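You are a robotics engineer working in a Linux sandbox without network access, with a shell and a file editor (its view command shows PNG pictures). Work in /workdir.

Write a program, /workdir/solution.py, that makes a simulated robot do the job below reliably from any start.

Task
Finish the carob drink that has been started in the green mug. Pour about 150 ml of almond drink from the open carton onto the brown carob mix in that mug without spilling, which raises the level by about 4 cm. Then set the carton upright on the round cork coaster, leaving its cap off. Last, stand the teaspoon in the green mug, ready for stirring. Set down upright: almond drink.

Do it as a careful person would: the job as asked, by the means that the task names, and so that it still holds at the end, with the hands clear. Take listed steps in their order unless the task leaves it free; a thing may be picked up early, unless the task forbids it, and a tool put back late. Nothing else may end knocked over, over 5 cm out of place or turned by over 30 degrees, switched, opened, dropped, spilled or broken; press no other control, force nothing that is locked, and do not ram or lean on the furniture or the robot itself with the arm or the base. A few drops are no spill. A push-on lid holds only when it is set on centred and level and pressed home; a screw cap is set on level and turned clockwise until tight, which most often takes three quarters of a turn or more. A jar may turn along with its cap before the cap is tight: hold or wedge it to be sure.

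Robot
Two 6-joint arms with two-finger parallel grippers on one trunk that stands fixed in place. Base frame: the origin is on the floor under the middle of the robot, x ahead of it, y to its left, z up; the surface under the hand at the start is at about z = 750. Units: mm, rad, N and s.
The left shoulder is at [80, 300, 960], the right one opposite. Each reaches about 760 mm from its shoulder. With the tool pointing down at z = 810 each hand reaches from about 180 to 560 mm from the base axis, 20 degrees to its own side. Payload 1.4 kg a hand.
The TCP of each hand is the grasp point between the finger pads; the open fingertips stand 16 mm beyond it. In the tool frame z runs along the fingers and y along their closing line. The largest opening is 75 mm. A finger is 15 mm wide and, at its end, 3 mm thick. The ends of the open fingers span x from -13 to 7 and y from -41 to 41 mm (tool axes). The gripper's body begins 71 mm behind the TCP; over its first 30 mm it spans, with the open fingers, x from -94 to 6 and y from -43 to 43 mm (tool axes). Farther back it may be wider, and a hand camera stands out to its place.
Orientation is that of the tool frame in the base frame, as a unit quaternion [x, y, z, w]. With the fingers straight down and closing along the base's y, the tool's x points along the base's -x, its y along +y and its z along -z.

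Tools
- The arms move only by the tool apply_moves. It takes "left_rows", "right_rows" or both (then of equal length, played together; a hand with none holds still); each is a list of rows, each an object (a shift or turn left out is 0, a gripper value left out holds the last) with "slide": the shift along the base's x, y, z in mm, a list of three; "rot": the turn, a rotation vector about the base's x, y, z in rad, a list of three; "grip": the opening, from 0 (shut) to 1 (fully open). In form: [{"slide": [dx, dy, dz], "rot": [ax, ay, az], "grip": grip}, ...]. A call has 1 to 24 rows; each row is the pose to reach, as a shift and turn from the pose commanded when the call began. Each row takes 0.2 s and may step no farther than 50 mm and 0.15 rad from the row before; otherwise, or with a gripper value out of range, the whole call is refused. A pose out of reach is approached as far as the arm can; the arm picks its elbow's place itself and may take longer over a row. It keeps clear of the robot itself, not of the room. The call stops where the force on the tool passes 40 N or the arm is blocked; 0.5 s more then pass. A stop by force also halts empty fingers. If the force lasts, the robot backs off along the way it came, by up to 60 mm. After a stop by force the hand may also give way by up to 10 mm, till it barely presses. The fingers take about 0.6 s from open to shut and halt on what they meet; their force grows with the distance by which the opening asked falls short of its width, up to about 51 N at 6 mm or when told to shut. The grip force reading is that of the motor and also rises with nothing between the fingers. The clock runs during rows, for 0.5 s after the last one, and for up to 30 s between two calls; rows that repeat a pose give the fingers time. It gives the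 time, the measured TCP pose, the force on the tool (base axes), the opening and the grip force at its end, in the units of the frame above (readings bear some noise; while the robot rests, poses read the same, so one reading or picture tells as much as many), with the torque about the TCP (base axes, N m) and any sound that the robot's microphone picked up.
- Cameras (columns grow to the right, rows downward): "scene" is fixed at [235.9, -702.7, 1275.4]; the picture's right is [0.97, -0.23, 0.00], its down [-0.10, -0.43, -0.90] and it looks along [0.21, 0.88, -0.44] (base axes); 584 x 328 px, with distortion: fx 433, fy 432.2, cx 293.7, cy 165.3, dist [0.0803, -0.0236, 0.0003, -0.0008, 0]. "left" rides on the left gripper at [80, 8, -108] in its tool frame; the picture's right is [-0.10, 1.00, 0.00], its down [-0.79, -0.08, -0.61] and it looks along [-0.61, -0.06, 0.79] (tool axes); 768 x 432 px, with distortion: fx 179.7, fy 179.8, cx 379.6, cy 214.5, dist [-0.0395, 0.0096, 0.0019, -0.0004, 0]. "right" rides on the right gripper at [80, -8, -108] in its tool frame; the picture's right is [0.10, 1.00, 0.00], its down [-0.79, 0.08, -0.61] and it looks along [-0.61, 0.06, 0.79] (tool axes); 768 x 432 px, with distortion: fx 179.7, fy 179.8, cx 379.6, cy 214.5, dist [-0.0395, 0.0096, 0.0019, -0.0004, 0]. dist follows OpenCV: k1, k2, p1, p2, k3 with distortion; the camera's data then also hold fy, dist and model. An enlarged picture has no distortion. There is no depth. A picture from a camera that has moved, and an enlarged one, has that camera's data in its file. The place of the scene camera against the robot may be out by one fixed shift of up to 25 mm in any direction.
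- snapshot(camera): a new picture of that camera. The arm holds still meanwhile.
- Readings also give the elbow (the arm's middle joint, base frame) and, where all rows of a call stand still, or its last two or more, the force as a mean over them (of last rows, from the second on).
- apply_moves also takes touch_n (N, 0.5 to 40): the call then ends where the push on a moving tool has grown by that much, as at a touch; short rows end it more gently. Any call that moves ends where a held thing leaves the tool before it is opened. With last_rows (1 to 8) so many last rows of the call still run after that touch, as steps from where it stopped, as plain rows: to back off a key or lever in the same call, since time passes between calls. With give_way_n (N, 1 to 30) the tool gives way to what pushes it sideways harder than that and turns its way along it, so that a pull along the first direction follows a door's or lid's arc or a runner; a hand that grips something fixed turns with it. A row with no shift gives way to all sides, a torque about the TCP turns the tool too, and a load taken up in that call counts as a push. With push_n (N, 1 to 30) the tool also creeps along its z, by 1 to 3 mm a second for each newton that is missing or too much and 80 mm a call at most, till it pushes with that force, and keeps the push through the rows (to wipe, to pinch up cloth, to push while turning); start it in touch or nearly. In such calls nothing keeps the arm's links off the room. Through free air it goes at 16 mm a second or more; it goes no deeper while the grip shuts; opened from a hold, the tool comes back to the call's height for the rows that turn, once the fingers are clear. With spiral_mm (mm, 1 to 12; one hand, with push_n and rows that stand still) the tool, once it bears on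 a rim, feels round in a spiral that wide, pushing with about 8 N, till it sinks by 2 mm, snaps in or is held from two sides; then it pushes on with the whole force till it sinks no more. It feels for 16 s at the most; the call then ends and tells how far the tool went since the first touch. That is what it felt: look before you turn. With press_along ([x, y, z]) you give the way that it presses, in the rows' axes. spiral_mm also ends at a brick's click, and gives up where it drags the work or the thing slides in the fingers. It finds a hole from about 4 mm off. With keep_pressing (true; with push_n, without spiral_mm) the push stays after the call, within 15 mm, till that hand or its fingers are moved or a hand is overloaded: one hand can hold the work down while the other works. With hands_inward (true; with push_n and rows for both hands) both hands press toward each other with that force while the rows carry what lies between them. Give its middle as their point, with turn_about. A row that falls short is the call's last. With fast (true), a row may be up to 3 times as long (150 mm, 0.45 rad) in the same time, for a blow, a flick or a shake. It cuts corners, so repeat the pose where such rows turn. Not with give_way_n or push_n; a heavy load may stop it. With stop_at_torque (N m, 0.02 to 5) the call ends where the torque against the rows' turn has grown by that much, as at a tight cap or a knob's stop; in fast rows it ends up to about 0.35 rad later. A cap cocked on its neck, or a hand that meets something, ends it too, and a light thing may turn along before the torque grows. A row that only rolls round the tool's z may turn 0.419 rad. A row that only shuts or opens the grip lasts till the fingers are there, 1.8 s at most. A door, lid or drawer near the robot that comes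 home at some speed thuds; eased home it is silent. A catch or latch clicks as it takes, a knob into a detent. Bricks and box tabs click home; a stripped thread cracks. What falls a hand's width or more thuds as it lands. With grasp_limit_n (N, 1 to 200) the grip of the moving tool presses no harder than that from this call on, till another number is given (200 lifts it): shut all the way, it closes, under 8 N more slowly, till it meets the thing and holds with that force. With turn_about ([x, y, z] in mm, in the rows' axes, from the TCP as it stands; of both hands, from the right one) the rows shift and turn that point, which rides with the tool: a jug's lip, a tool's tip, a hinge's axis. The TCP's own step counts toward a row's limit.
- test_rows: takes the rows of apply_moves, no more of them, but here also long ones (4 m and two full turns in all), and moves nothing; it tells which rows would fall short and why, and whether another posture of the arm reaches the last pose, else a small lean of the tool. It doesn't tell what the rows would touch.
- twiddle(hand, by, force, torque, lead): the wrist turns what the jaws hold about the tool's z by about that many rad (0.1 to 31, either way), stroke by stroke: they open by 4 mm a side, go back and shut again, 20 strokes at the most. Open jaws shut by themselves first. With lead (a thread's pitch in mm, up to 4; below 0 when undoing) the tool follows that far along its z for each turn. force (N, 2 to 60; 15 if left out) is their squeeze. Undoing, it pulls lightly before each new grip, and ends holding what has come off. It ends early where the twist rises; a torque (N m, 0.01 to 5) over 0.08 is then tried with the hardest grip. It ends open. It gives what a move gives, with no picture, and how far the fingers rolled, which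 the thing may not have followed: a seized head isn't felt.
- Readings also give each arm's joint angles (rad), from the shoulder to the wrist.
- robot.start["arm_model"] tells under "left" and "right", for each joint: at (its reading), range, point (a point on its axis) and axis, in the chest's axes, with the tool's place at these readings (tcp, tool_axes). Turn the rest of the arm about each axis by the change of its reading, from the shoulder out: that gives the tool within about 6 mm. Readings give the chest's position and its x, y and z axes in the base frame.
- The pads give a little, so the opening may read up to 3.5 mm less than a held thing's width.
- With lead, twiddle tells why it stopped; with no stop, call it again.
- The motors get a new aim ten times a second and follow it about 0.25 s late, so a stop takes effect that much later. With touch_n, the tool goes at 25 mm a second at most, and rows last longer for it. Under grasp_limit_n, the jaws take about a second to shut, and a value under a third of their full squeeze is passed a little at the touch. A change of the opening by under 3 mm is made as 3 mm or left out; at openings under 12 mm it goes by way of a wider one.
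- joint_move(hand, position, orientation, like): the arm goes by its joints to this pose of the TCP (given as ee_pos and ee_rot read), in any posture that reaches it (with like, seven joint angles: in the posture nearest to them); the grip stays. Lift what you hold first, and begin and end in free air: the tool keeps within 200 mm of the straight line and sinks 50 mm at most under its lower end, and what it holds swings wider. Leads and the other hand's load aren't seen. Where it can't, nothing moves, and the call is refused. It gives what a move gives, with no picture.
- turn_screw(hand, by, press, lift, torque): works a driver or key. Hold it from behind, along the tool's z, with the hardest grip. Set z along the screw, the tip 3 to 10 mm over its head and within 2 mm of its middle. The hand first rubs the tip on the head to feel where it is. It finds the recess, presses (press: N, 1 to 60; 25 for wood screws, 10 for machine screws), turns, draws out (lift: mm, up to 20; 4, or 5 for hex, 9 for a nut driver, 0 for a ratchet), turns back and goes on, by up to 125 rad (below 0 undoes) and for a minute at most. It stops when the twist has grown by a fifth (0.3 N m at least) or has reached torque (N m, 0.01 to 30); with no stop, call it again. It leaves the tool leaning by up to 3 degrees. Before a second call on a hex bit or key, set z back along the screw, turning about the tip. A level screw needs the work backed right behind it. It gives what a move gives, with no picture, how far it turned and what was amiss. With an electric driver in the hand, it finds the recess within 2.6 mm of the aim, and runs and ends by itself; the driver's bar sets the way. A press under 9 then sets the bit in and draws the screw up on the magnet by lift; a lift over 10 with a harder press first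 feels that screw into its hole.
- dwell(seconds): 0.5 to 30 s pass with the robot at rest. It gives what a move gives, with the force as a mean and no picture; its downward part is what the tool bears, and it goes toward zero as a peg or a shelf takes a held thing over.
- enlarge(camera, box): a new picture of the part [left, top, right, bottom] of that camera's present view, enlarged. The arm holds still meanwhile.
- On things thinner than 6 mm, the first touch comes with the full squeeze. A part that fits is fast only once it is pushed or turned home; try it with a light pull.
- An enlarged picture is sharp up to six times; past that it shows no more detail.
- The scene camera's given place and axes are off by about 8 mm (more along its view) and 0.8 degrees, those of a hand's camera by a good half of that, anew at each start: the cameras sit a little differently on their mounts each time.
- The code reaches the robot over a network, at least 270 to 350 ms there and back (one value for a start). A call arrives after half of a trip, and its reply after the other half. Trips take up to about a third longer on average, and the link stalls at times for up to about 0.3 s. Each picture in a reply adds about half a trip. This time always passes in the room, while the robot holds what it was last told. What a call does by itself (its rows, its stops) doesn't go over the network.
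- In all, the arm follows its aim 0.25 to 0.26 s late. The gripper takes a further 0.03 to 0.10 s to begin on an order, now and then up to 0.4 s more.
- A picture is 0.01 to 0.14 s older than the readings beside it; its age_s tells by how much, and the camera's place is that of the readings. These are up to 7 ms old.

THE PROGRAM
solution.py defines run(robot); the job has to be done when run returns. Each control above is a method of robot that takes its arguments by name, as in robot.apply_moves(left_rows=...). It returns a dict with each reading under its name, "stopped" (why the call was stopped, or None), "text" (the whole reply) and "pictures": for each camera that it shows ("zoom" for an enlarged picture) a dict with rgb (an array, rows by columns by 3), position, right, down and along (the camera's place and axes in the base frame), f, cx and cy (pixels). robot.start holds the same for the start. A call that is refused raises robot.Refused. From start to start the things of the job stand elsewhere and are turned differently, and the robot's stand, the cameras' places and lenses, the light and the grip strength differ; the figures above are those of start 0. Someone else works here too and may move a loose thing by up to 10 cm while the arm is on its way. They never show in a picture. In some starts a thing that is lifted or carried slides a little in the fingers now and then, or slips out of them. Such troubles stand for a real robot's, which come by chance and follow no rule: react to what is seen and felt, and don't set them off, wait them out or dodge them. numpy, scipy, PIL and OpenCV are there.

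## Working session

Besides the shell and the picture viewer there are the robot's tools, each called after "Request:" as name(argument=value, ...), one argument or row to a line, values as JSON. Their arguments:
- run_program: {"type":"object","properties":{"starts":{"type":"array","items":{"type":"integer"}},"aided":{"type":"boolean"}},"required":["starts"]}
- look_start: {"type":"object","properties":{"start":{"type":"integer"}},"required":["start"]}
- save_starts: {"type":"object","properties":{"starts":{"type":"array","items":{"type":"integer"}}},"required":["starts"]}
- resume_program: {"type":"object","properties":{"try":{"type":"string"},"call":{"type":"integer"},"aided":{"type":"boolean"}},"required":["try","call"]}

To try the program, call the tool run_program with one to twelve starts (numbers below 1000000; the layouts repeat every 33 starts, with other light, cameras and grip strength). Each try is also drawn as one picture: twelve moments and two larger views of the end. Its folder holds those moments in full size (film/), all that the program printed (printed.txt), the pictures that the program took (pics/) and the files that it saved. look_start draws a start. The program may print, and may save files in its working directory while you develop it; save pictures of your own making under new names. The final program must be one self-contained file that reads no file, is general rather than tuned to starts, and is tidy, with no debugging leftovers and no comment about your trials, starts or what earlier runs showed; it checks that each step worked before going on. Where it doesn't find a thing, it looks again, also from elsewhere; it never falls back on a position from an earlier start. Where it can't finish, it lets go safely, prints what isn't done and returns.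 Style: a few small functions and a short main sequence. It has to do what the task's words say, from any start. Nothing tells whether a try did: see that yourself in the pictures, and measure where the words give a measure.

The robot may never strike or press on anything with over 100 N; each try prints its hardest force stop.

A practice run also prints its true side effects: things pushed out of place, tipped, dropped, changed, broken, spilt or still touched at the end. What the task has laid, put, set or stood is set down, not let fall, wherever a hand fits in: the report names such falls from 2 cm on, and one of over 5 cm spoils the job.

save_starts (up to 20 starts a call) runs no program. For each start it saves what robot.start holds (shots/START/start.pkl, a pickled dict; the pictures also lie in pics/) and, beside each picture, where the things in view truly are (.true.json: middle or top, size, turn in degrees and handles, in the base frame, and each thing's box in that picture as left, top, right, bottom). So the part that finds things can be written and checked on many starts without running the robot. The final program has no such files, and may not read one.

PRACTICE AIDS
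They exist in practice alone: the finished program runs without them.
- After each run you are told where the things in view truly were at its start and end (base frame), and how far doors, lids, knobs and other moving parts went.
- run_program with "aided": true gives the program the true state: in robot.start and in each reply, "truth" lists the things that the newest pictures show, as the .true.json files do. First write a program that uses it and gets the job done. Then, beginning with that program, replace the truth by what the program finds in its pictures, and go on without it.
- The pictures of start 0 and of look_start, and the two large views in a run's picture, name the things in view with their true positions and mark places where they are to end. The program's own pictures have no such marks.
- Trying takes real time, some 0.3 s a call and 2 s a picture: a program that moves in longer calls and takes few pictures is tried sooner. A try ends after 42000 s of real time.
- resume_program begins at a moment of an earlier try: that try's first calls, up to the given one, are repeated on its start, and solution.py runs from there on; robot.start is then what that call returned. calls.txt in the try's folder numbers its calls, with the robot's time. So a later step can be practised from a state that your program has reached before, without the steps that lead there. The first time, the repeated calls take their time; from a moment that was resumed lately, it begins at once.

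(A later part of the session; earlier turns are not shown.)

```bash
cd /workdir; wc -l src/*.py; cat src/a_base.py src/b_arm.py
```

```text
  202 src/a_base.py
  186 src/b_arm.py
  392 src/c_see.py
  269 src/d_plan.py
  471 src/e_steps.py
   65 src/f_main.py
 1585 total
"""Pours almond drink into the green mug, sets the carton on the coaster and stands the teaspoon in the mug.

Poses are 4x4 matrices in the base frame, lengths are in mm and angles in rad.
"""
import itertools
import time

import cv2
import numpy as np
from scipy.ndimage import map_coordinates
from scipy.optimize import least_squares
from scipy.spatial.transform import Rotation

DEG = np.pi / 180
UP = np.array([0.0, 0.0, 1.0])

# Sizes of the things
TABLE = 750.0
MUG_TOP, MUG_OUTER, MUG_INNER = TABLE + 95, 39.0, 34.5
MUG_REACH = 79.0  # of the handle from the mug's axis
MUG_HANDLE = np.array([[58, 86], [66, 80], [72, 70], [74, 59], [71, 46], [63, 35]], float)  # radius and height along it
COASTER_TOP, COASTER_RADIUS = TABLE + 6, 50.0
CARTON = np.array([90.0, 61.0, 191.0])
SPOUT_TOP, SPOUT_RADIUS = 203.0, 11.0
CARTON_MIDDLE = np.array([0.0, 0.0, 80.0])
CARTON_BALLS = np.array([[x, 0, z, 42.0] for x in (-18, 18) for z in (25, 72, 120, 168)])
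USUAL_WEIGHT, HEAVIEST = 8.7, 10.5  # N of the carton
SPOON_TIP = np.array([70.0, 0.0, 12.0])

# The job
RISE = 40.0  # of the level in the mug
SHORTFALL = 4.0  # of the level that is not worth topping up
FLOW = 0.42  # mm/s that the level rises under a stream 1 mm wide; it goes with the square of the width
FULL_FLOW = 6.5  # mm/s under a full stream
THIN_STREAM = 2.0  # the width that is counted for a stream which has broken up into drops
LOOK_TIME, STEP_TIME, AFTERFLOW = 0.6, 1.4, 0.8  # s for a picture, for a change of tilt and until a stream has stopped
YIELD = 7.5 / DEG  # how far the level rises for a further tilt of the carton
CARTON_SQUEEZE, SPOON_SQUEEZE = 24, 200  # N
STANDING_GRIP = -48.0  # from the spoon's middle
CARRY_HEIGHT = 35.0
POUR_PITCHES = np.array([18, 22, 26, 30]) * DEG
POUR_SIDE = 72 * DEG  # the carton tips this far to the right of where the fingers point
DRY_TILT, LAST_TILT = 46 * DEG, 97 * DEG

# The arms
SIDE = {"left": 1, "right": -1}
UPPER_ARM, FOREARM, ELBOW_OFFSET, WRIST_LINK = 264.0, 252.2, 0.2402, 74.0
WRIST_TO_TCP = np.array([44.0, 0.0, 166.3])
JOINT_MIN = np.array([-2.5, -1.536, 0.035, -1.536, -1.536, -2.059])
JOINT_MAX = np.array([2.5, 2.059, 3.054, 1.536, 1.536, 2.059])
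STRAIGHTEST = 0.56  # elbow angle; with a straighter arm the readings cannot be trusted
SOFTNESS = 1e-3 / np.array([80, 90, 65, 11, 10, 10])  # rad for each N mm
FRICTION = np.array([0, 0.36, 0.36, 0.16, 0.16, 0.16])  # share of a load that a joint's friction bears or adds
MOST_DROOP = 0.23  # rad that the tool may hang below its command; half as much again counts as a blocked arm
FINGERTIPS = np.array([[7.0, -39.5, 16.0], [7.0, 39.5, 16.0]])
OPENING, SPOON_OPENING = 75.0, 46.0
# Balls (x, y, z, radius) in the tool frame that cover wrist, camera and gripper; the last four are the fingers
HAND_BALLS = np.array([[-44, 0, -135, 35], [-44, 0, -100, 38], [30, 0, -108, 15], [55, 4, -108, 12], [80, 8, -108, 20]]
                      + [[x, y, z, r] for x, z, r in ((-72, -68, 28), (-44, -62, 28), (-14, -62, 28), (-20, -25, 20),
                                                      (-3, 5, 12)) for y in (-36, 36)], float)
# Spread of what the readings leave out: joint offsets, shift of the arm, shift and turn of the camera on its mount
ERROR_SPREAD = np.r_[np.array([0.9, 0.9, 0.9, 3, 3, 3]) * DEG, [2.5] * 3, [3.0, 3.0, 5.0], [0.35 * DEG] * 3]
# Postures high above the table: out of the way, and looking at the work area with the wrist turned various ways
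PARKED = {"left": [0.4, -0.08, 1.18, 1.4, 0, 0], "right": [-0.2, -0.08, 1.18, 1.4, 0, 0]}
LOOKOUTS = {"left": [[-0.15, -0.08, 1.18, 1.4, -0.2, 0.3], [0.7, -0.1, 0.95, 1.4, 1.1, -1.4],
                     [-0.28, -0.3, 1.3, 1.1, 0.24, -1.5], [-0.6, -0.19, 1.15, 1.3, -0.82, 0.96]],
            "right": [[0.41, 0.06, 1.07, 1.4, -0.2, 0.3], [0.93, -0.08, 0.95, 1.35, 0.76, -0.83],
                      [0.47, -0.15, 1.0, 1.3, -0.27, 1.6], [0.0, 0.1, 0.95, 1.2, -0.85, 1.5]]}


class Trouble(Exception):
    """A step cannot be finished."""


# ---------------------------------------------------------------- geometry

def turn(axis, angle):
    """Rotation matrix about x, y or z."""
    i = "xyz".index(axis)
    j, k = (i + 1) % 3, (i + 2) % 3
    R = np.eye(3)
    R[j, j] = R[k, k] = np.cos(angle)
    R[k, j] = np.sin(angle)
    R[j, k] = -R[k, j]
    return R


def pose(position=(0, 0, 0), rotation=np.eye(3)):
    T = np.eye(4)
    T[:3, :3], T[:3, 3] = rotation, position
    return T


def place(T, points):
    """Points given in the frame T, in the frame that T is given in."""
    return np.asarray(points, float) @ T[:3, :3].T + T[:3, 3]


def standing(x, y, yaw=0.0, z=TABLE):
    return pose([x, y, z], turn("z", yaw))


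def spot_of(T):
    return np.r_[T[:2, 3], np.arctan2(T[1, 0], T[0, 0])]


def above(T, height):
    return pose(height * UP) @ T


def pointing(heading, pitch, roll=0.0):
    """Tool orientation with the fingers along a heading and pitched down; at roll 0 the camera is underneath."""
    return turn("z", heading) @ turn("y", np.pi / 2 + pitch) @ turn("z", roll)


def rotvec(R):
    return Rotation.from_matrix(R).as_rotvec()


def matrix(vector):
    return Rotation.from_rotvec(vector).as_matrix()


def unit(vectors):
    return vectors / np.linalg.norm(vectors, axis=-1, keepdims=True)


def ring(angles):
    return np.stack([np.cos(angles), np.sin(angles), np.zeros_like(angles)], axis=-1)


def lattice(*axes):
    return np.array(list(itertools.product(*axes)), float)


def around(spot, reach, top=TABLE):
    """The corners of a box on the table round a spot."""
    return lattice(spot[0] + np.array([-reach, reach]), spot[1] + np.array([-reach, reach]), [TABLE, top])


def bearing(start, end):
    return np.arctan2(end[1] - start[1], end[0] - start[0])


def apart(a, b):
    return np.hypot(a[0] - b[0], a[1] - b[1])


def wrap(angle, period=2 * np.pi):
    return (angle + period / 2) % period - period / 2


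def between(A, B, step=40.0, angle=0.12):
    """Poses on the straight way from A to B, without A."""
    shift, spin = B[:3, 3] - A[:3, 3], rotvec(B[:3, :3] @ A[:3, :3].T)
    n = int(max(np.linalg.norm(shift) / step, np.linalg.norm(spin) / angle)) + 1
    return [pose(A[:3, 3] + shift * i / n, matrix(spin * i / n) @ A[:3, :3]) for i in range(1, n + 1)]


def chain(side, q):
    """Shoulder, elbow and the two wrist points at the joint angles q, and the TCP's pose."""
    yaw = turn("z", q[0])
    wrist = yaw @ turn("y", q[1] + q[2] + q[3])
    links = [[60, 300 * side, 960] + 20 * yaw[:, 0], UPPER_ARM * yaw @ turn("y", q[1])[:, 2],
             FOREARM * yaw @ turn("y", q[1] + q[2] - ELBOW_OFFSET)[:, 2], WRIST_LINK * wrist[:, 2]]
    points, R = np.cumsum(links, axis=0), wrist @ turn("x", q[4]) @ turn("z", q[5])
    return points, pose(points[3] + R @ WRIST_TO_TCP, R)


def forward(side, q):
    return chain(side, q)[1]


def body(side, q):
    """Balls (x, y, z, radius) that cover the arm and its hand."""
    points, T = chain(side, q)
    links = np.vstack([np.linspace(A, B, 6) for A, B in zip(points, points[1:])])
    return np.vstack([np.c_[links, np.full(len(links), 45.0)], np.c_[place(T, HAND_BALLS[:, :3]), HAND_BALLS[:, 3]]])


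def gap(balls, others):
    """The least distance between two sets of balls."""
    return (np.linalg.norm(balls[:, None, :3] - others[:, :3], axis=2) - balls[:, 3:] - others[:, 3]).min()


def inverse(side, T):
    """Joint angles for a TCP pose, or None if it is too far away."""
    x, y, z = T[:3, 3] - T[:3, :3] @ WRIST_TO_TCP - [60, 300 * side, 960]
    yaw = np.arctan2(y, x)
    M = turn("z", -yaw) @ T[:3, :3]
    pitch = np.arctan2(M[0, 2], M[2, 2]) % (2 * np.pi)
    out, up = np.hypot(x, y) - 20 - WRIST_LINK * np.sin(pitch), z - WRIST_LINK * np.cos(pitch)
    cosine = (out ** 2 + up ** 2 - UPPER_ARM ** 2 - FOREARM ** 2) / (2 * UPPER_ARM * FOREARM)
    if abs(cosine) > 1:
        return None
    bend = np.arccos(cosine)
    shoulder = np.arctan2(out, up) - np.arctan2(FOREARM * np.sin(bend), UPPER_ARM + FOREARM * cosine)
    elbow = bend + ELBOW_OFFSET
    swing, roll = -np.arcsin(np.clip(M[1, 2], -1, 1)), np.arctan2(M[1, 0], M[1, 1])
    return np.array([yaw, shoulder, elbow, pitch - shoulder - elbow, swing, roll])


# ---------------------------------------------------------------- arms

class Arm:
    """One arm with its camera. It takes and gives true poses: the readings corrected by the errors in `error`."""

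    def __init__(self, robot, name):
        self.robot, self.name, self.side = robot, name, SIDE[name]
        self.shoulder = np.array([60.0, 300.0 * self.side])
        self.readings = dict(robot.start)
        self.error = np.zeros(len(ERROR_SPREAD))
        self.home = self.joints()
        self.lens = robot.start["pictures"][name]
        self.mount = np.linalg.inv(self.read_pose()) @ picture_pose(self.lens)
        self.white = self.tips = None
        self.hold = None  # the TCP's pose in the frame of the thing that it holds
        self.taken_at, self.held_width = None, 0.0
        self.load, self.load_point = 0.0, np.zeros(3)

    def read(self, key):
        return np.array(self.readings[f"{self.name}_{key}"], float)

    def read_pose(self):
        return pose(self.read("ee_pos"), Rotation.from_quat(self.read("ee_rot")).as_matrix())

    def joints(self):
        j, mirror = self.read("joint angles"), -self.side
        return np.array([mirror * j[0], j[1], j[3], j[4], mirror * (j[5] - np.pi / 2), mirror * j[6]])

    def shift(self, error):
        """Shift of the whole arm; the joint offsets are taken to leave the TCP in place at the home posture."""
        return error[6:9] + forward(self.side, self.home)[:3, 3] - forward(self.side, self.home + error[:6])[:3, 3]

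    def pose(self, q=None, error=None):
        error = self.error if error is None else error
        return pose(self.shift(error)) @ forward(self.side, (self.joints() if q is None else q) + error[:6])

    def held_pose(self):
        return self.pose() @ np.linalg.inv(self.hold)

    def true_mount(self, error=None):
        error = self.error if error is None else error
        return self.mount @ pose(error[9:12], matrix(error[12:15]))

    def body(self, q=None):
        q = self.joints() if q is None else q
        return body(self.side, q + self.error[:6]) + np.r_[self.shift(self.error), 0]

    def bulk(self, q=None):
        """Balls that cover the arm together with the carton, if it holds that."""
        if self.hold is None or self.name != "left":
            return self.body(q)
        carton = place(self.pose(q) @ np.linalg.inv(self.hold), CARTON_BALLS[:, :3])
        return np.vstack([self.body(q), np.c_[carton, CARTON_BALLS[:, 3]]])

    def solve(self, T):
        """The joint readings at which the tool truly is at T, or None."""
        q = inverse(self.side, pose(-self.shift(self.error)) @ T)
        return None if q is None else q - self.error[:6]

    def margin(self, T, load=0.0):
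        """How far the joints stay from their limits at T under a load; below zero where T is out of reach."""
        q = self.solve(T)
        if q is None:
            return -1.0
        both = np.array([q, self.aim(q, load)])
        return min((both - JOINT_MIN).min(), (JOINT_MAX - both).min(), both[:, 2].min() - STRAIGHTEST)

    def levers(self, q):
        """How fast each joint raises the load."""
        heights = [place(forward(self.side, q + nudge), self.load_point)[2] for nudge in np.eye(7, 6) * 1e-4]
        return (np.array(heights[:6]) - heights[6]) / 1e-4

    def aim(self, q, load, motion=0.0):
        """The posture to ask for so that the soft joints hold q under a load (N), or lift the load to it by a motion."""
        if not load:
            return q
        levers = self.levers(q)
        lifting = np.clip(motion * np.sign(levers) / 0.002, 0, 1)
        return q + load * SOFTNESS * levers * (1 + FRICTION * (2 * lifting - 1))

    def droop(self, T, load):
        """The angle by which the tool hangs away from its command when it bears a load at T."""
        q = self.solve(T)
        return 0.0 if q is None else np.linalg.norm(rotvec(forward(self.side, self.aim(q, load))[:3, :3] @ T[:3, :3].T))

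    def send(self, rows, **options):
        reply = self.robot.apply_moves(**{f"{self.name}_rows": rows}, **options)
        self.readings.update(reply)
        stopped = reply["stopped"] or ""
        if "now the measured one" in stopped:
            self.load = 0.0
        if self.hold is not None and ("left the tool" in stopped or self.read("grip_width") < self.held_width / 2):
            self.hold, self.load = None, 0.0
            raise Trouble(f"the {self.name} hand lost what it held")
        if stopped:
            raise Trouble(f"the {self.name} arm was stopped: {stopped}")

    def rows(self, way, loads):
        """The rows of a call that leads along a way of postures, of which the first is the present one.

        Under a load they wait for the arm and then ease off onto the joints' friction, which leaves the least droop.
        """
        aims = [self.aim(q, load, q - before) for before, q, load in zip(way[:1] + way, way, loads)]
        rest = self.aim(way[-1], loads[-1])
        aims = [forward(self.side, q) for q in aims + ([aims[-1], rest, rest] if loads[-1] else [rest])]
        return [{"slide": (T - aims[0])[:3, 3].tolist(), "rot": rotvec(T[:3, :3] @ aims[0][:3, :3].T).tolist()}
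                for A, B in zip(aims, aims[1:]) for T in between(A, B, 49, 0.148)]

    def play(self, postures, loads=()):
        """Runs through joint postures, a row for each; the last ones may have new loads."""
        way, first = [self.joints(), *postures], 0
        loads = [self.load] * (len(way) - len(loads)) + list(loads)
        while first < len(postures):
            last = min(first + 23, len(postures))
            while len(rows := self.rows(way[first:last + 1], loads[first:last + 1])) > 24:
                last -= 1
            first, self.load = last, loads[last]
            try:
                self.send(rows)
            except Trouble:
                self.weigh(way[last], loads[last])
                raise
        self.weigh(way[-1], loads[-1])

    def weigh(self, q, expected):
        """Corrects an expected load by how far the arm has come to rest below the posture q."""
        if expected and self.hold is not None:
            levers = self.levers(q)
            extra = levers @ (q - self.joints()) / (levers @ (self.aim(q, 1.0) - q))
            self.load = np.clip(self.load + extra, 0.1, 1.3 * HEAVIEST)

    def line(self, *path, step=35.0, angle=0.11):
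        """The postures on straight lines through the poses of a path."""
        path = (self.pose(),) + path
        postures = [self.solve(T) for A, B in zip(path, path[1:]) for T in between(A, B, step, angle)]
        if any(q is None for q in postures):
            raise Trouble(f"a pose is out of the {self.name} arm's reach")
        return postures

    def move(self, *path, **pace):
        self.play(self.line(*path, **pace))

    def swing(self, *route):
        """Moves by the joints through the postures of a route."""
        postures = [self.joints()]
        for q in route:
            poses = [forward(self.side, p) for p in np.linspace(postures[-1], q, 21)]
            rows = max(len(between(A, B, 2.0, 0.006)) for A, B in zip(poses, poses[1:]))
            postures += list(np.linspace(postures[-1], q, rows + 1)[1:])
        self.play(postures[1:])

    def open(self, width=OPENING):
        self.hold, self.load = None, 0.0
        self.send([{"grip": width / OPENING}])

    def shut(self, frame, narrowest, widest, squeeze):
        """Shuts the fingers on a thing that rests at frame; tells by their opening whether they hold it."""
        self.send([{"grip": 0.0}], grasp_limit_n=squeeze)
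        self.held_width = float(self.read("grip_width"))
        if not narrowest < self.held_width < widest:
            return False
        self.hold = square(np.linalg.inv(frame) @ self.pose())
        self.taken_at = standing(*spot_of(self.held_pose()), frame[2, 3])
        return True

    def look(self, points=None, box=None):
        """An enlarged picture of the part of the camera's view that holds these points, taken once the arm is still."""
        size = np.array(self.lens["rgb"].shape[1::-1])
        if box is None:
            pixels = project(self.pose() @ self.true_mount(), self.lens, points)
            low, high = np.clip(pixels.min(0) - 10, 0, size - 40), np.clip(pixels.max(0) + 10, 40, size)
            box = [*low, *high]
        for _ in range(3):
            picture = self.robot.enlarge(camera=self.name, box=[int(edge) for edge in box])["pictures"]["zoom"]
            if np.linalg.norm(picture["position"] - (self.read_pose() @ self.mount)[:3, 3]) < 2.2:
                break
            self.readings.update(self.robot.dwell(seconds=0.5))
        return View(self, picture, box)


def square(hold):
    """A hold as the fingers leave it once shut: the thing's y axis lies along their closing line, through the TCP."""
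    squaring, _ = Rotation.align_vectors([0, 1, 0], hold[:3, 1] * np.sign(hold[1, 1]))
    return pose(hold[:3, 3] * [1, 0, 1], squaring.as_matrix() @ hold[:3, :3])
```

```bash
cd /workdir; cat src/d_plan.py
```

```text
# ---------------------------------------------------------------- planning

# Where to look first
WORK_AREA = np.array([(280, -160, 750), (280, -160, 850), (280, 400, 750), (280, 400, 950), (760, -100, 750),
                      (760, 320, 750), (680, 320, 950)])
USUAL_SPOTS = {"mug": (480, 0), "coaster": (560, 150), "carton": (460, 230), "spoon": (430, -170)}
SEARCH_SHIFTS = [np.zeros(3), *(160 * ring(np.array([0, 180, 240, 300, 120, 60]) * DEG))]
CARTON_POINTS = lattice(np.linspace(-45, 45, 7), [-30, 30], np.linspace(0, CARTON[2], 28))
SPOON_POINTS = lattice([-60, -20, 20, 60], [0], [0])
HAND_POINTS = np.vstack([lattice(np.linspace(-94, 10, 7), [-58, 58], [-58]), lattice([-40, 7], [-45, 45], [-20]),
                         lattice(np.linspace(-94, 6, 5), [-45, 45], [-75, -100]),
                         lattice([65, 95], [-10, 25], [-122, -94])])


class Scene:
    """The arms and what is known of the things."""

    def __init__(self, robot):
        self.left, self.right = self.arms = [Arm(robot, name) for name in SIDE]
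        self.spots = {}  # name: (x, y, yaw) for the things that stand free
        self.handle = np.zeros(2)  # from the mug's axis to its handle; zero while that may be anywhere round it
        self.level = self.goal = None  # of the drink in the mug
        self.weight = USUAL_WEIGHT  # of the carton
        self.wet_tilt = 0.0  # of the carton when the drink last ran
        self.first_view = self.first_hold = None  # of the carton in the fingers

    def other(self, arm):
        return self.right if arm is self.left else self.left

    def room(self, balls, ignore=()):
        """The least distance of balls (x, y, z, radius) from the table, the robot's platform and the things."""
        x, y, z, radius = balls.T
        gaps = [np.where(z < 930, np.maximum(x - 150, z - 900), np.inf)] + ([] if "table" in ignore else [z - TABLE])
        for name, offset, reach, top in (("mug", 0, MUG_OUTER + 2, MUG_TOP), ("carton", 0, 55, TABLE + SPOUT_TOP + 6),
                                         ("mug", self.handle, MUG_REACH - np.hypot(*self.handle), MUG_TOP - 5)):
            if name in self.spots and name not in ignore:
                gaps.append(np.maximum(apart((x, y), self.spots[name][:2] + offset) - reach, z - top))
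        return (np.min(gaps, axis=0) - radius).min()

    def ease(self, arm, poses, load=0.0, ignore=(), fingers=True):
        """How comfortably the arm takes all these poses, as a joint margin; below zero if it cannot."""
        worst = 0.3
        for T in poses:
            worst = min(worst, arm.margin(T, load))
            if worst < 0:
                break
            balls = arm.body(arm.solve(T))
            worst = min(worst, self.room(balls if fingers else balls[:-4], ignore) / 150)
        return worst


def best(options, what):
    """The option with the greatest merit, without that merit, which comes first in each."""
    option = max(options, key=lambda option: option[0], default=None)
    if option is None:
        raise Trouble(f"no way was found to {what}")
    return option[1:]


def viewpoints(arm, scene, target, azimuth, distance, elevations, swept=None, screen=None):
    """Postures in which the camera has a free view of a target, first those that are nearest to the given place.

    The arm keeps away from the balls that the other arm will sweep through, and looks past those of a screen.
    """
    swept = scene.other(arm).bulk() if swept is None else swept
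    screen = swept if screen is None else screen
    changes = lattice(np.arange(-80, 81, 20) * DEG, (np.array(elevations) - elevations[0]) * DEG,
                      [0, -50, 60, 130, 200], [0, -0.22], [0, -0.4, 0.4, -0.75, 0.75], [0, -0.6, 0.6])
    for turned, raised, farther, nod, pan, roll in changes[np.argsort(abs(changes) @ [1.4, 3, 0.006, 1, 1.5, 0.3])]:
        heading, pitch = azimuth + turned + np.pi, elevations[0] * DEG + raised
        eye = target - (distance + farther) * pointing(heading, pitch)[:, 2]
        R = pointing(heading, pitch, roll) @ turn("x", pan) @ turn("y", 0.11 - nod)
        T = pose(eye - R @ arm.mount[:3, 3], R)
        if arm.margin(T) > 0.08:
            balls, line = arm.body(arm.solve(T)), np.c_[np.linspace(eye, target, 16)[:-4], np.full(12, 15.0)]
            if gap(balls, swept) > 50 and scene.room(balls) > 35 and min(gap(line, screen), scene.room(line)) > 0:
                yield arm.solve(T)


def carton_grip(pitch, askew=0.0):
    """The TCP in the carton's frame when the fingers hold its broad faces from a narrow side, pitched down.

    Fingers that come askew reach only just past the corners.
    """
    pitches = np.array([18, 30, 45, 60, 90]) * DEG
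    depth, drop = np.interp(pitch, pitches, [34, 28, 28, 33, 45]), np.interp(pitch, pitches, [72, 66, 52, 44, 40])
    if abs(askew) > 12 * DEG:
        depth = 8 - 16 * np.cos(pitch) + CARTON[1] / 2 * np.sin(abs(askew))
    face = pose([-CARTON[0] / 2, 0, CARTON[2] - drop], turn("z", askew))
    return face @ pose([depth, -np.clip(depth * np.tan(askew), -4, 4), 0], pointing(0, pitch))


def hover(T):
    """T raised until the fingertips are clear of a standing carton's top."""
    return above(T, TABLE + CARTON[2] + 32 - T[2, 3])


def grip_ease(scene, frame, grip, load=HEAVIEST):
    """How comfortably the left hand comes down over a carton that stands at frame, and bears a load."""
    arm, T = scene.left, frame @ grip
    arm.load_point = place(np.linalg.inv(grip), CARTON_MIDDLE)
    return min(scene.ease(arm, [T, above(T, CARRY_HEIGHT)], load, ["carton"]), arm.margin(hover(T)))


def pouring_grips(scene, spot):
    """The flat grips, fit for pouring, that can be taken on a carton at spot: (merit, frame, grip)."""
    for pitch, flip in itertools.product(POUR_PITCHES, (0, np.pi)):
        frame, grip = standing(spot[0], spot[1], spot[2] + flip), carton_grip(pitch)
        comfort = grip_ease(scene, frame, grip)
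        if comfort > 0.05:
            yield min(comfort, 0.15) - 0.5 * (pitch - POUR_PITCHES[0]), frame, grip


def facings(scene, spot):
    """The ways that a carton at spot could face, by how well it can then be gripped for pouring: (merit, yaw)."""
    for change in np.arange(-60, 61, 10) * DEG:
        yaw = bearing(scene.left.shoulder, spot) + change
        comfort = grip_ease(scene, standing(spot[0], spot[1], yaw), carton_grip(POUR_PITCHES[0]))
        yield min(comfort, 0.13) - 0.01 * abs(change), yaw


def turning_grips(scene, spot):
    """Grips with which a carton at spot can be turned to face a better way: (merit, frame, grip, turn)."""
    x, y, yaw = spot
    facing, = best(facings(scene, spot), "turn the carton")
    for pitch, flip, askew in lattice(np.arange(20, 91, 10), (0, 180), (0, 9, 15, 19, 23)) * DEG:
        wanted = wrap(facing - yaw - flip)
        frame, askew = standing(x, y, yaw + flip), askew * np.sign(wanted)
        comfort = grip_ease(scene, frame, carton_grip(pitch, askew), 0)
        if comfort < 0.04 or abs(wanted) > 120 * DEG:
            continue
        further = np.clip(wanted - askew, -45 * DEG, 45 * DEG)
        grip = carton_grip(pitch, askew)
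        if min(grip_ease(scene, frame @ standing(0, 0, further * part, 0), grip, 0) for part in (0.5, 1)) > 0.04:
            yield min(comfort, 0.12) - 0.5 * abs(askew) - 0.03 * abs(wanted), frame, grip, further


def upright(frame):
    """The frame of a carton at carrying height, straightened up about its middle."""
    return standing(*place(frame, CARTON_MIDDLE)[:2], spot_of(frame)[2], TABLE + CARRY_HEIGHT)


def carried(arm, frame, load):
    """The TCP for carrying the carton at a frame, leant forward where its weight would make the wrist droop too far."""
    T = frame @ arm.hold
    for lean in np.arange(0.02, 0.29, 0.02):
        leant = frame @ pose(CARTON_MIDDLE + CARTON[0] / 2 * lean * UP, turn("y", lean)) @ pose(-CARTON_MIDDLE) @ arm.hold
        if arm.droop(T, load) < MOST_DROOP or arm.margin(leant, load) < 0.02:
            break
        T = leant
    return T


def pour_pose(mug, hold, heading, tilt):
    """The TCP when the carton is tilted so far: as low as may be, and from DRY_TILT on with the lip over the mug."""
    out = ring(np.array(-POUR_SIDE))
    R = turn("z", heading) @ matrix(np.cross(UP, out) * tilt)
    short = np.interp(tilt, [0, 25 * DEG, DRY_TILT], [150, 85, 10])
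    lip = np.r_[mug[:2], 0] - short * turn("z", heading) @ out
    carton = pose(lip - R @ (out * SPOUT_RADIUS + SPOUT_TOP * UP), R)
    points = np.vstack([place(carton, CARTON_POINTS), place(carton @ hold, HAND_POINTS)])
    floor = np.interp(np.linalg.norm(points[:, :2] - mug[:2], axis=1), [50, 62, 88, 112],
                      [MUG_TOP + 12, MUG_TOP + 4, MUG_TOP, TABLE + CARRY_HEIGHT])
    return above(carton @ hold, (floor - points[:, 2]).max())


def pour_headings(scene):
    """Headings of the held carton with which it can be tipped over the mug: (merit, heading)."""
    arm, mug = scene.left, scene.spots["mug"]
    for heading in np.arange(-120, 80, 5) * DEG:
        poses = [pour_pose(mug, arm.hold, heading, tilt) for tilt in np.linspace(LAST_TILT, 0, 7)]
        comfort = min(arm.margin(T, arm.load) for T in poses)
        if comfort > 0:
            droop = max(arm.droop(T, arm.load) for T in poses[:4]) - 0.8 * MOST_DROOP
            yield min(comfort, 0.2) - 2.5 * max(droop, 0) - 0.02 * abs(heading - bearing(arm.shoulder, mug)), heading


def coaster_frames(scene):
    """Poses in which the held carton can be set on the coaster: (merit, frame)."""
    arm, (x, y, _) = scene.left, scene.spots["coaster"]
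    for change in np.arange(-90, 91, 10) * DEG:
        frame = standing(x, y, bearing(arm.shoulder, (x, y)) + change, COASTER_TOP)
        comfort = grip_ease(scene, frame, arm.hold, arm.load)
        if comfort > 0.02:
            droop = arm.droop(frame @ arm.hold, arm.load) - MOST_DROOP
            yield min(comfort, 0.2) - 2 * max(droop, 0) - 0.05 * abs(change), frame


def spoon_grip(along, heading, pitch):
    """The TCP in the spoon's frame when the fingertips stand on the table on either side of the handle."""
    R = pointing(heading, pitch)
    lowest = min(([7, 0, 16], [-8, 0, 16]), key=lambda corner: (R @ corner)[2])
    return pose([along, 0, 0] - R @ lowest, R)


def over_spoon(T):
    """Where the hand waits over a grip T on the spoon; with flat fingers it keeps back, so as to see all of the spoon."""
    return pose(120 * UP - 110 * (T[2, 0] < 0) * T[:3, 2] * [1, 1, 0]) @ T


def spoon_ease(scene, frame, grip):
    T = frame @ grip
    return scene.ease(scene.right, [above(T, -8), above(T, 60), over_spoon(T)], ignore=["table"])


def standing_grips(scene, spot):
    """Grips on the handle's end with the camera on the bowl's side, fit to stand the spoon up: (merit, frame, grip)."""
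    for pitch in np.array([100, 110, 120]) * DEG:
        grip = spoon_grip(STANDING_GRIP, np.pi, pitch)
        comfort = spoon_ease(scene, standing(*spot), grip)
        if comfort > 0.05:
            yield min(comfort, 0.2) - 0.2 * abs(pitch - 110 * DEG), standing(*spot), grip


def spoon_lays(scene, spot, bare):
    """Frames on the bare table where the spoon would offer a standing grip, or lie nearer the arm: (merit, frame)."""
    shoulder = scene.right.shoulder
    for shift, way in [(0, 0), *lattice([45, 95, 150], np.arange(0, 360, 45) * DEG)]:
        middle = np.r_[spot[:2], 0] + shift * ring(np.array(way))
        nearer = apart(spot, shoulder) - apart(middle, shoulder)
        if nearer < -40 or (shift and bare(np.linspace(spot * [1, 1, 0], middle, 30)).min() < 22):
            continue
        for yaw in np.arange(0, 360, 15) * DEG:
            frame = standing(middle[0], middle[1], yaw)
            room = bare(place(frame, SPOON_POINTS)).min()
            if room > 25:
                offer = max((merit for merit, _, _ in standing_grips(scene, (middle[0], middle[1], yaw))), default=0)
                if offer > 0.11 or nearer > 40:
                    yield offer + min(room, 50) / 500 + (nearer - 1.2 * shift) / 4000, frame


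def relaying_grips(scene, spot, bare):
    """Grips with which the spoon can be laid better: (merit, frame, grip, new frame).

    Fingers that come askew turn the spoon as they shut, for which it needs room.
    """
    frame, lays = standing(*spot), sorted(spoon_lays(scene, spot, bare), key=lambda lay: -lay[0])
    for heading, pitch, askew in lattice([0, 180], [48, 60, 75, 90, 105, 120], [0, -15, 15, -30, 30, -42, 42]) * DEG:
        grip = spoon_grip(-20, heading + askew, pitch)
        comfort, hold = min(spoon_ease(scene, frame, grip), 0.15), square(grip)
        room = bare(place(frame @ grip @ np.linalg.inv(hold), SPOON_POINTS)).min()
        for merit, lay in lays if comfort > 0.05 and (room > 15 or not askew) else ():
            if spoon_ease(scene, lay, hold) > 0.08:
                yield merit + comfort - 0.2 * abs(askew) - 0.1 * abs(pitch - np.pi / 2), frame, grip, lay
                break


def spoon_in_mug(mug, heading):
    """The spoon's frame when it stands on the bottom of the mug, leaning a little along a heading."""
    R = turn("z", heading) @ turn("y", 10 * DEG) @ turn("z", np.pi) @ turn("y", np.pi / 2)
    return pose(np.r_[mug[:2], TABLE + 9] - 9 * ring(np.array(heading)) - R @ SPOON_TIP, R)


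def backed_off(T):
    """T drawn back along the fingers and up, clear of the mug and the spoon in it."""
    return above(T @ pose([0, 0, -60]), 30)


def spoon_headings(scene):
    """Headings with which the held spoon can be lowered into the mug: (merit, heading)."""
    arm, mug = scene.right, scene.spots["mug"]
    for change in np.arange(-90, 91, 10) * DEG:
        heading = bearing(arm.shoulder, mug) + change
        T = spoon_in_mug(mug, heading) @ arm.hold
        comfort = scene.ease(arm, [T, above(T, 115), backed_off(T)], fingers=False)
        if comfort > 0.03:
            yield comfort - 0.03 * abs(change), heading
```

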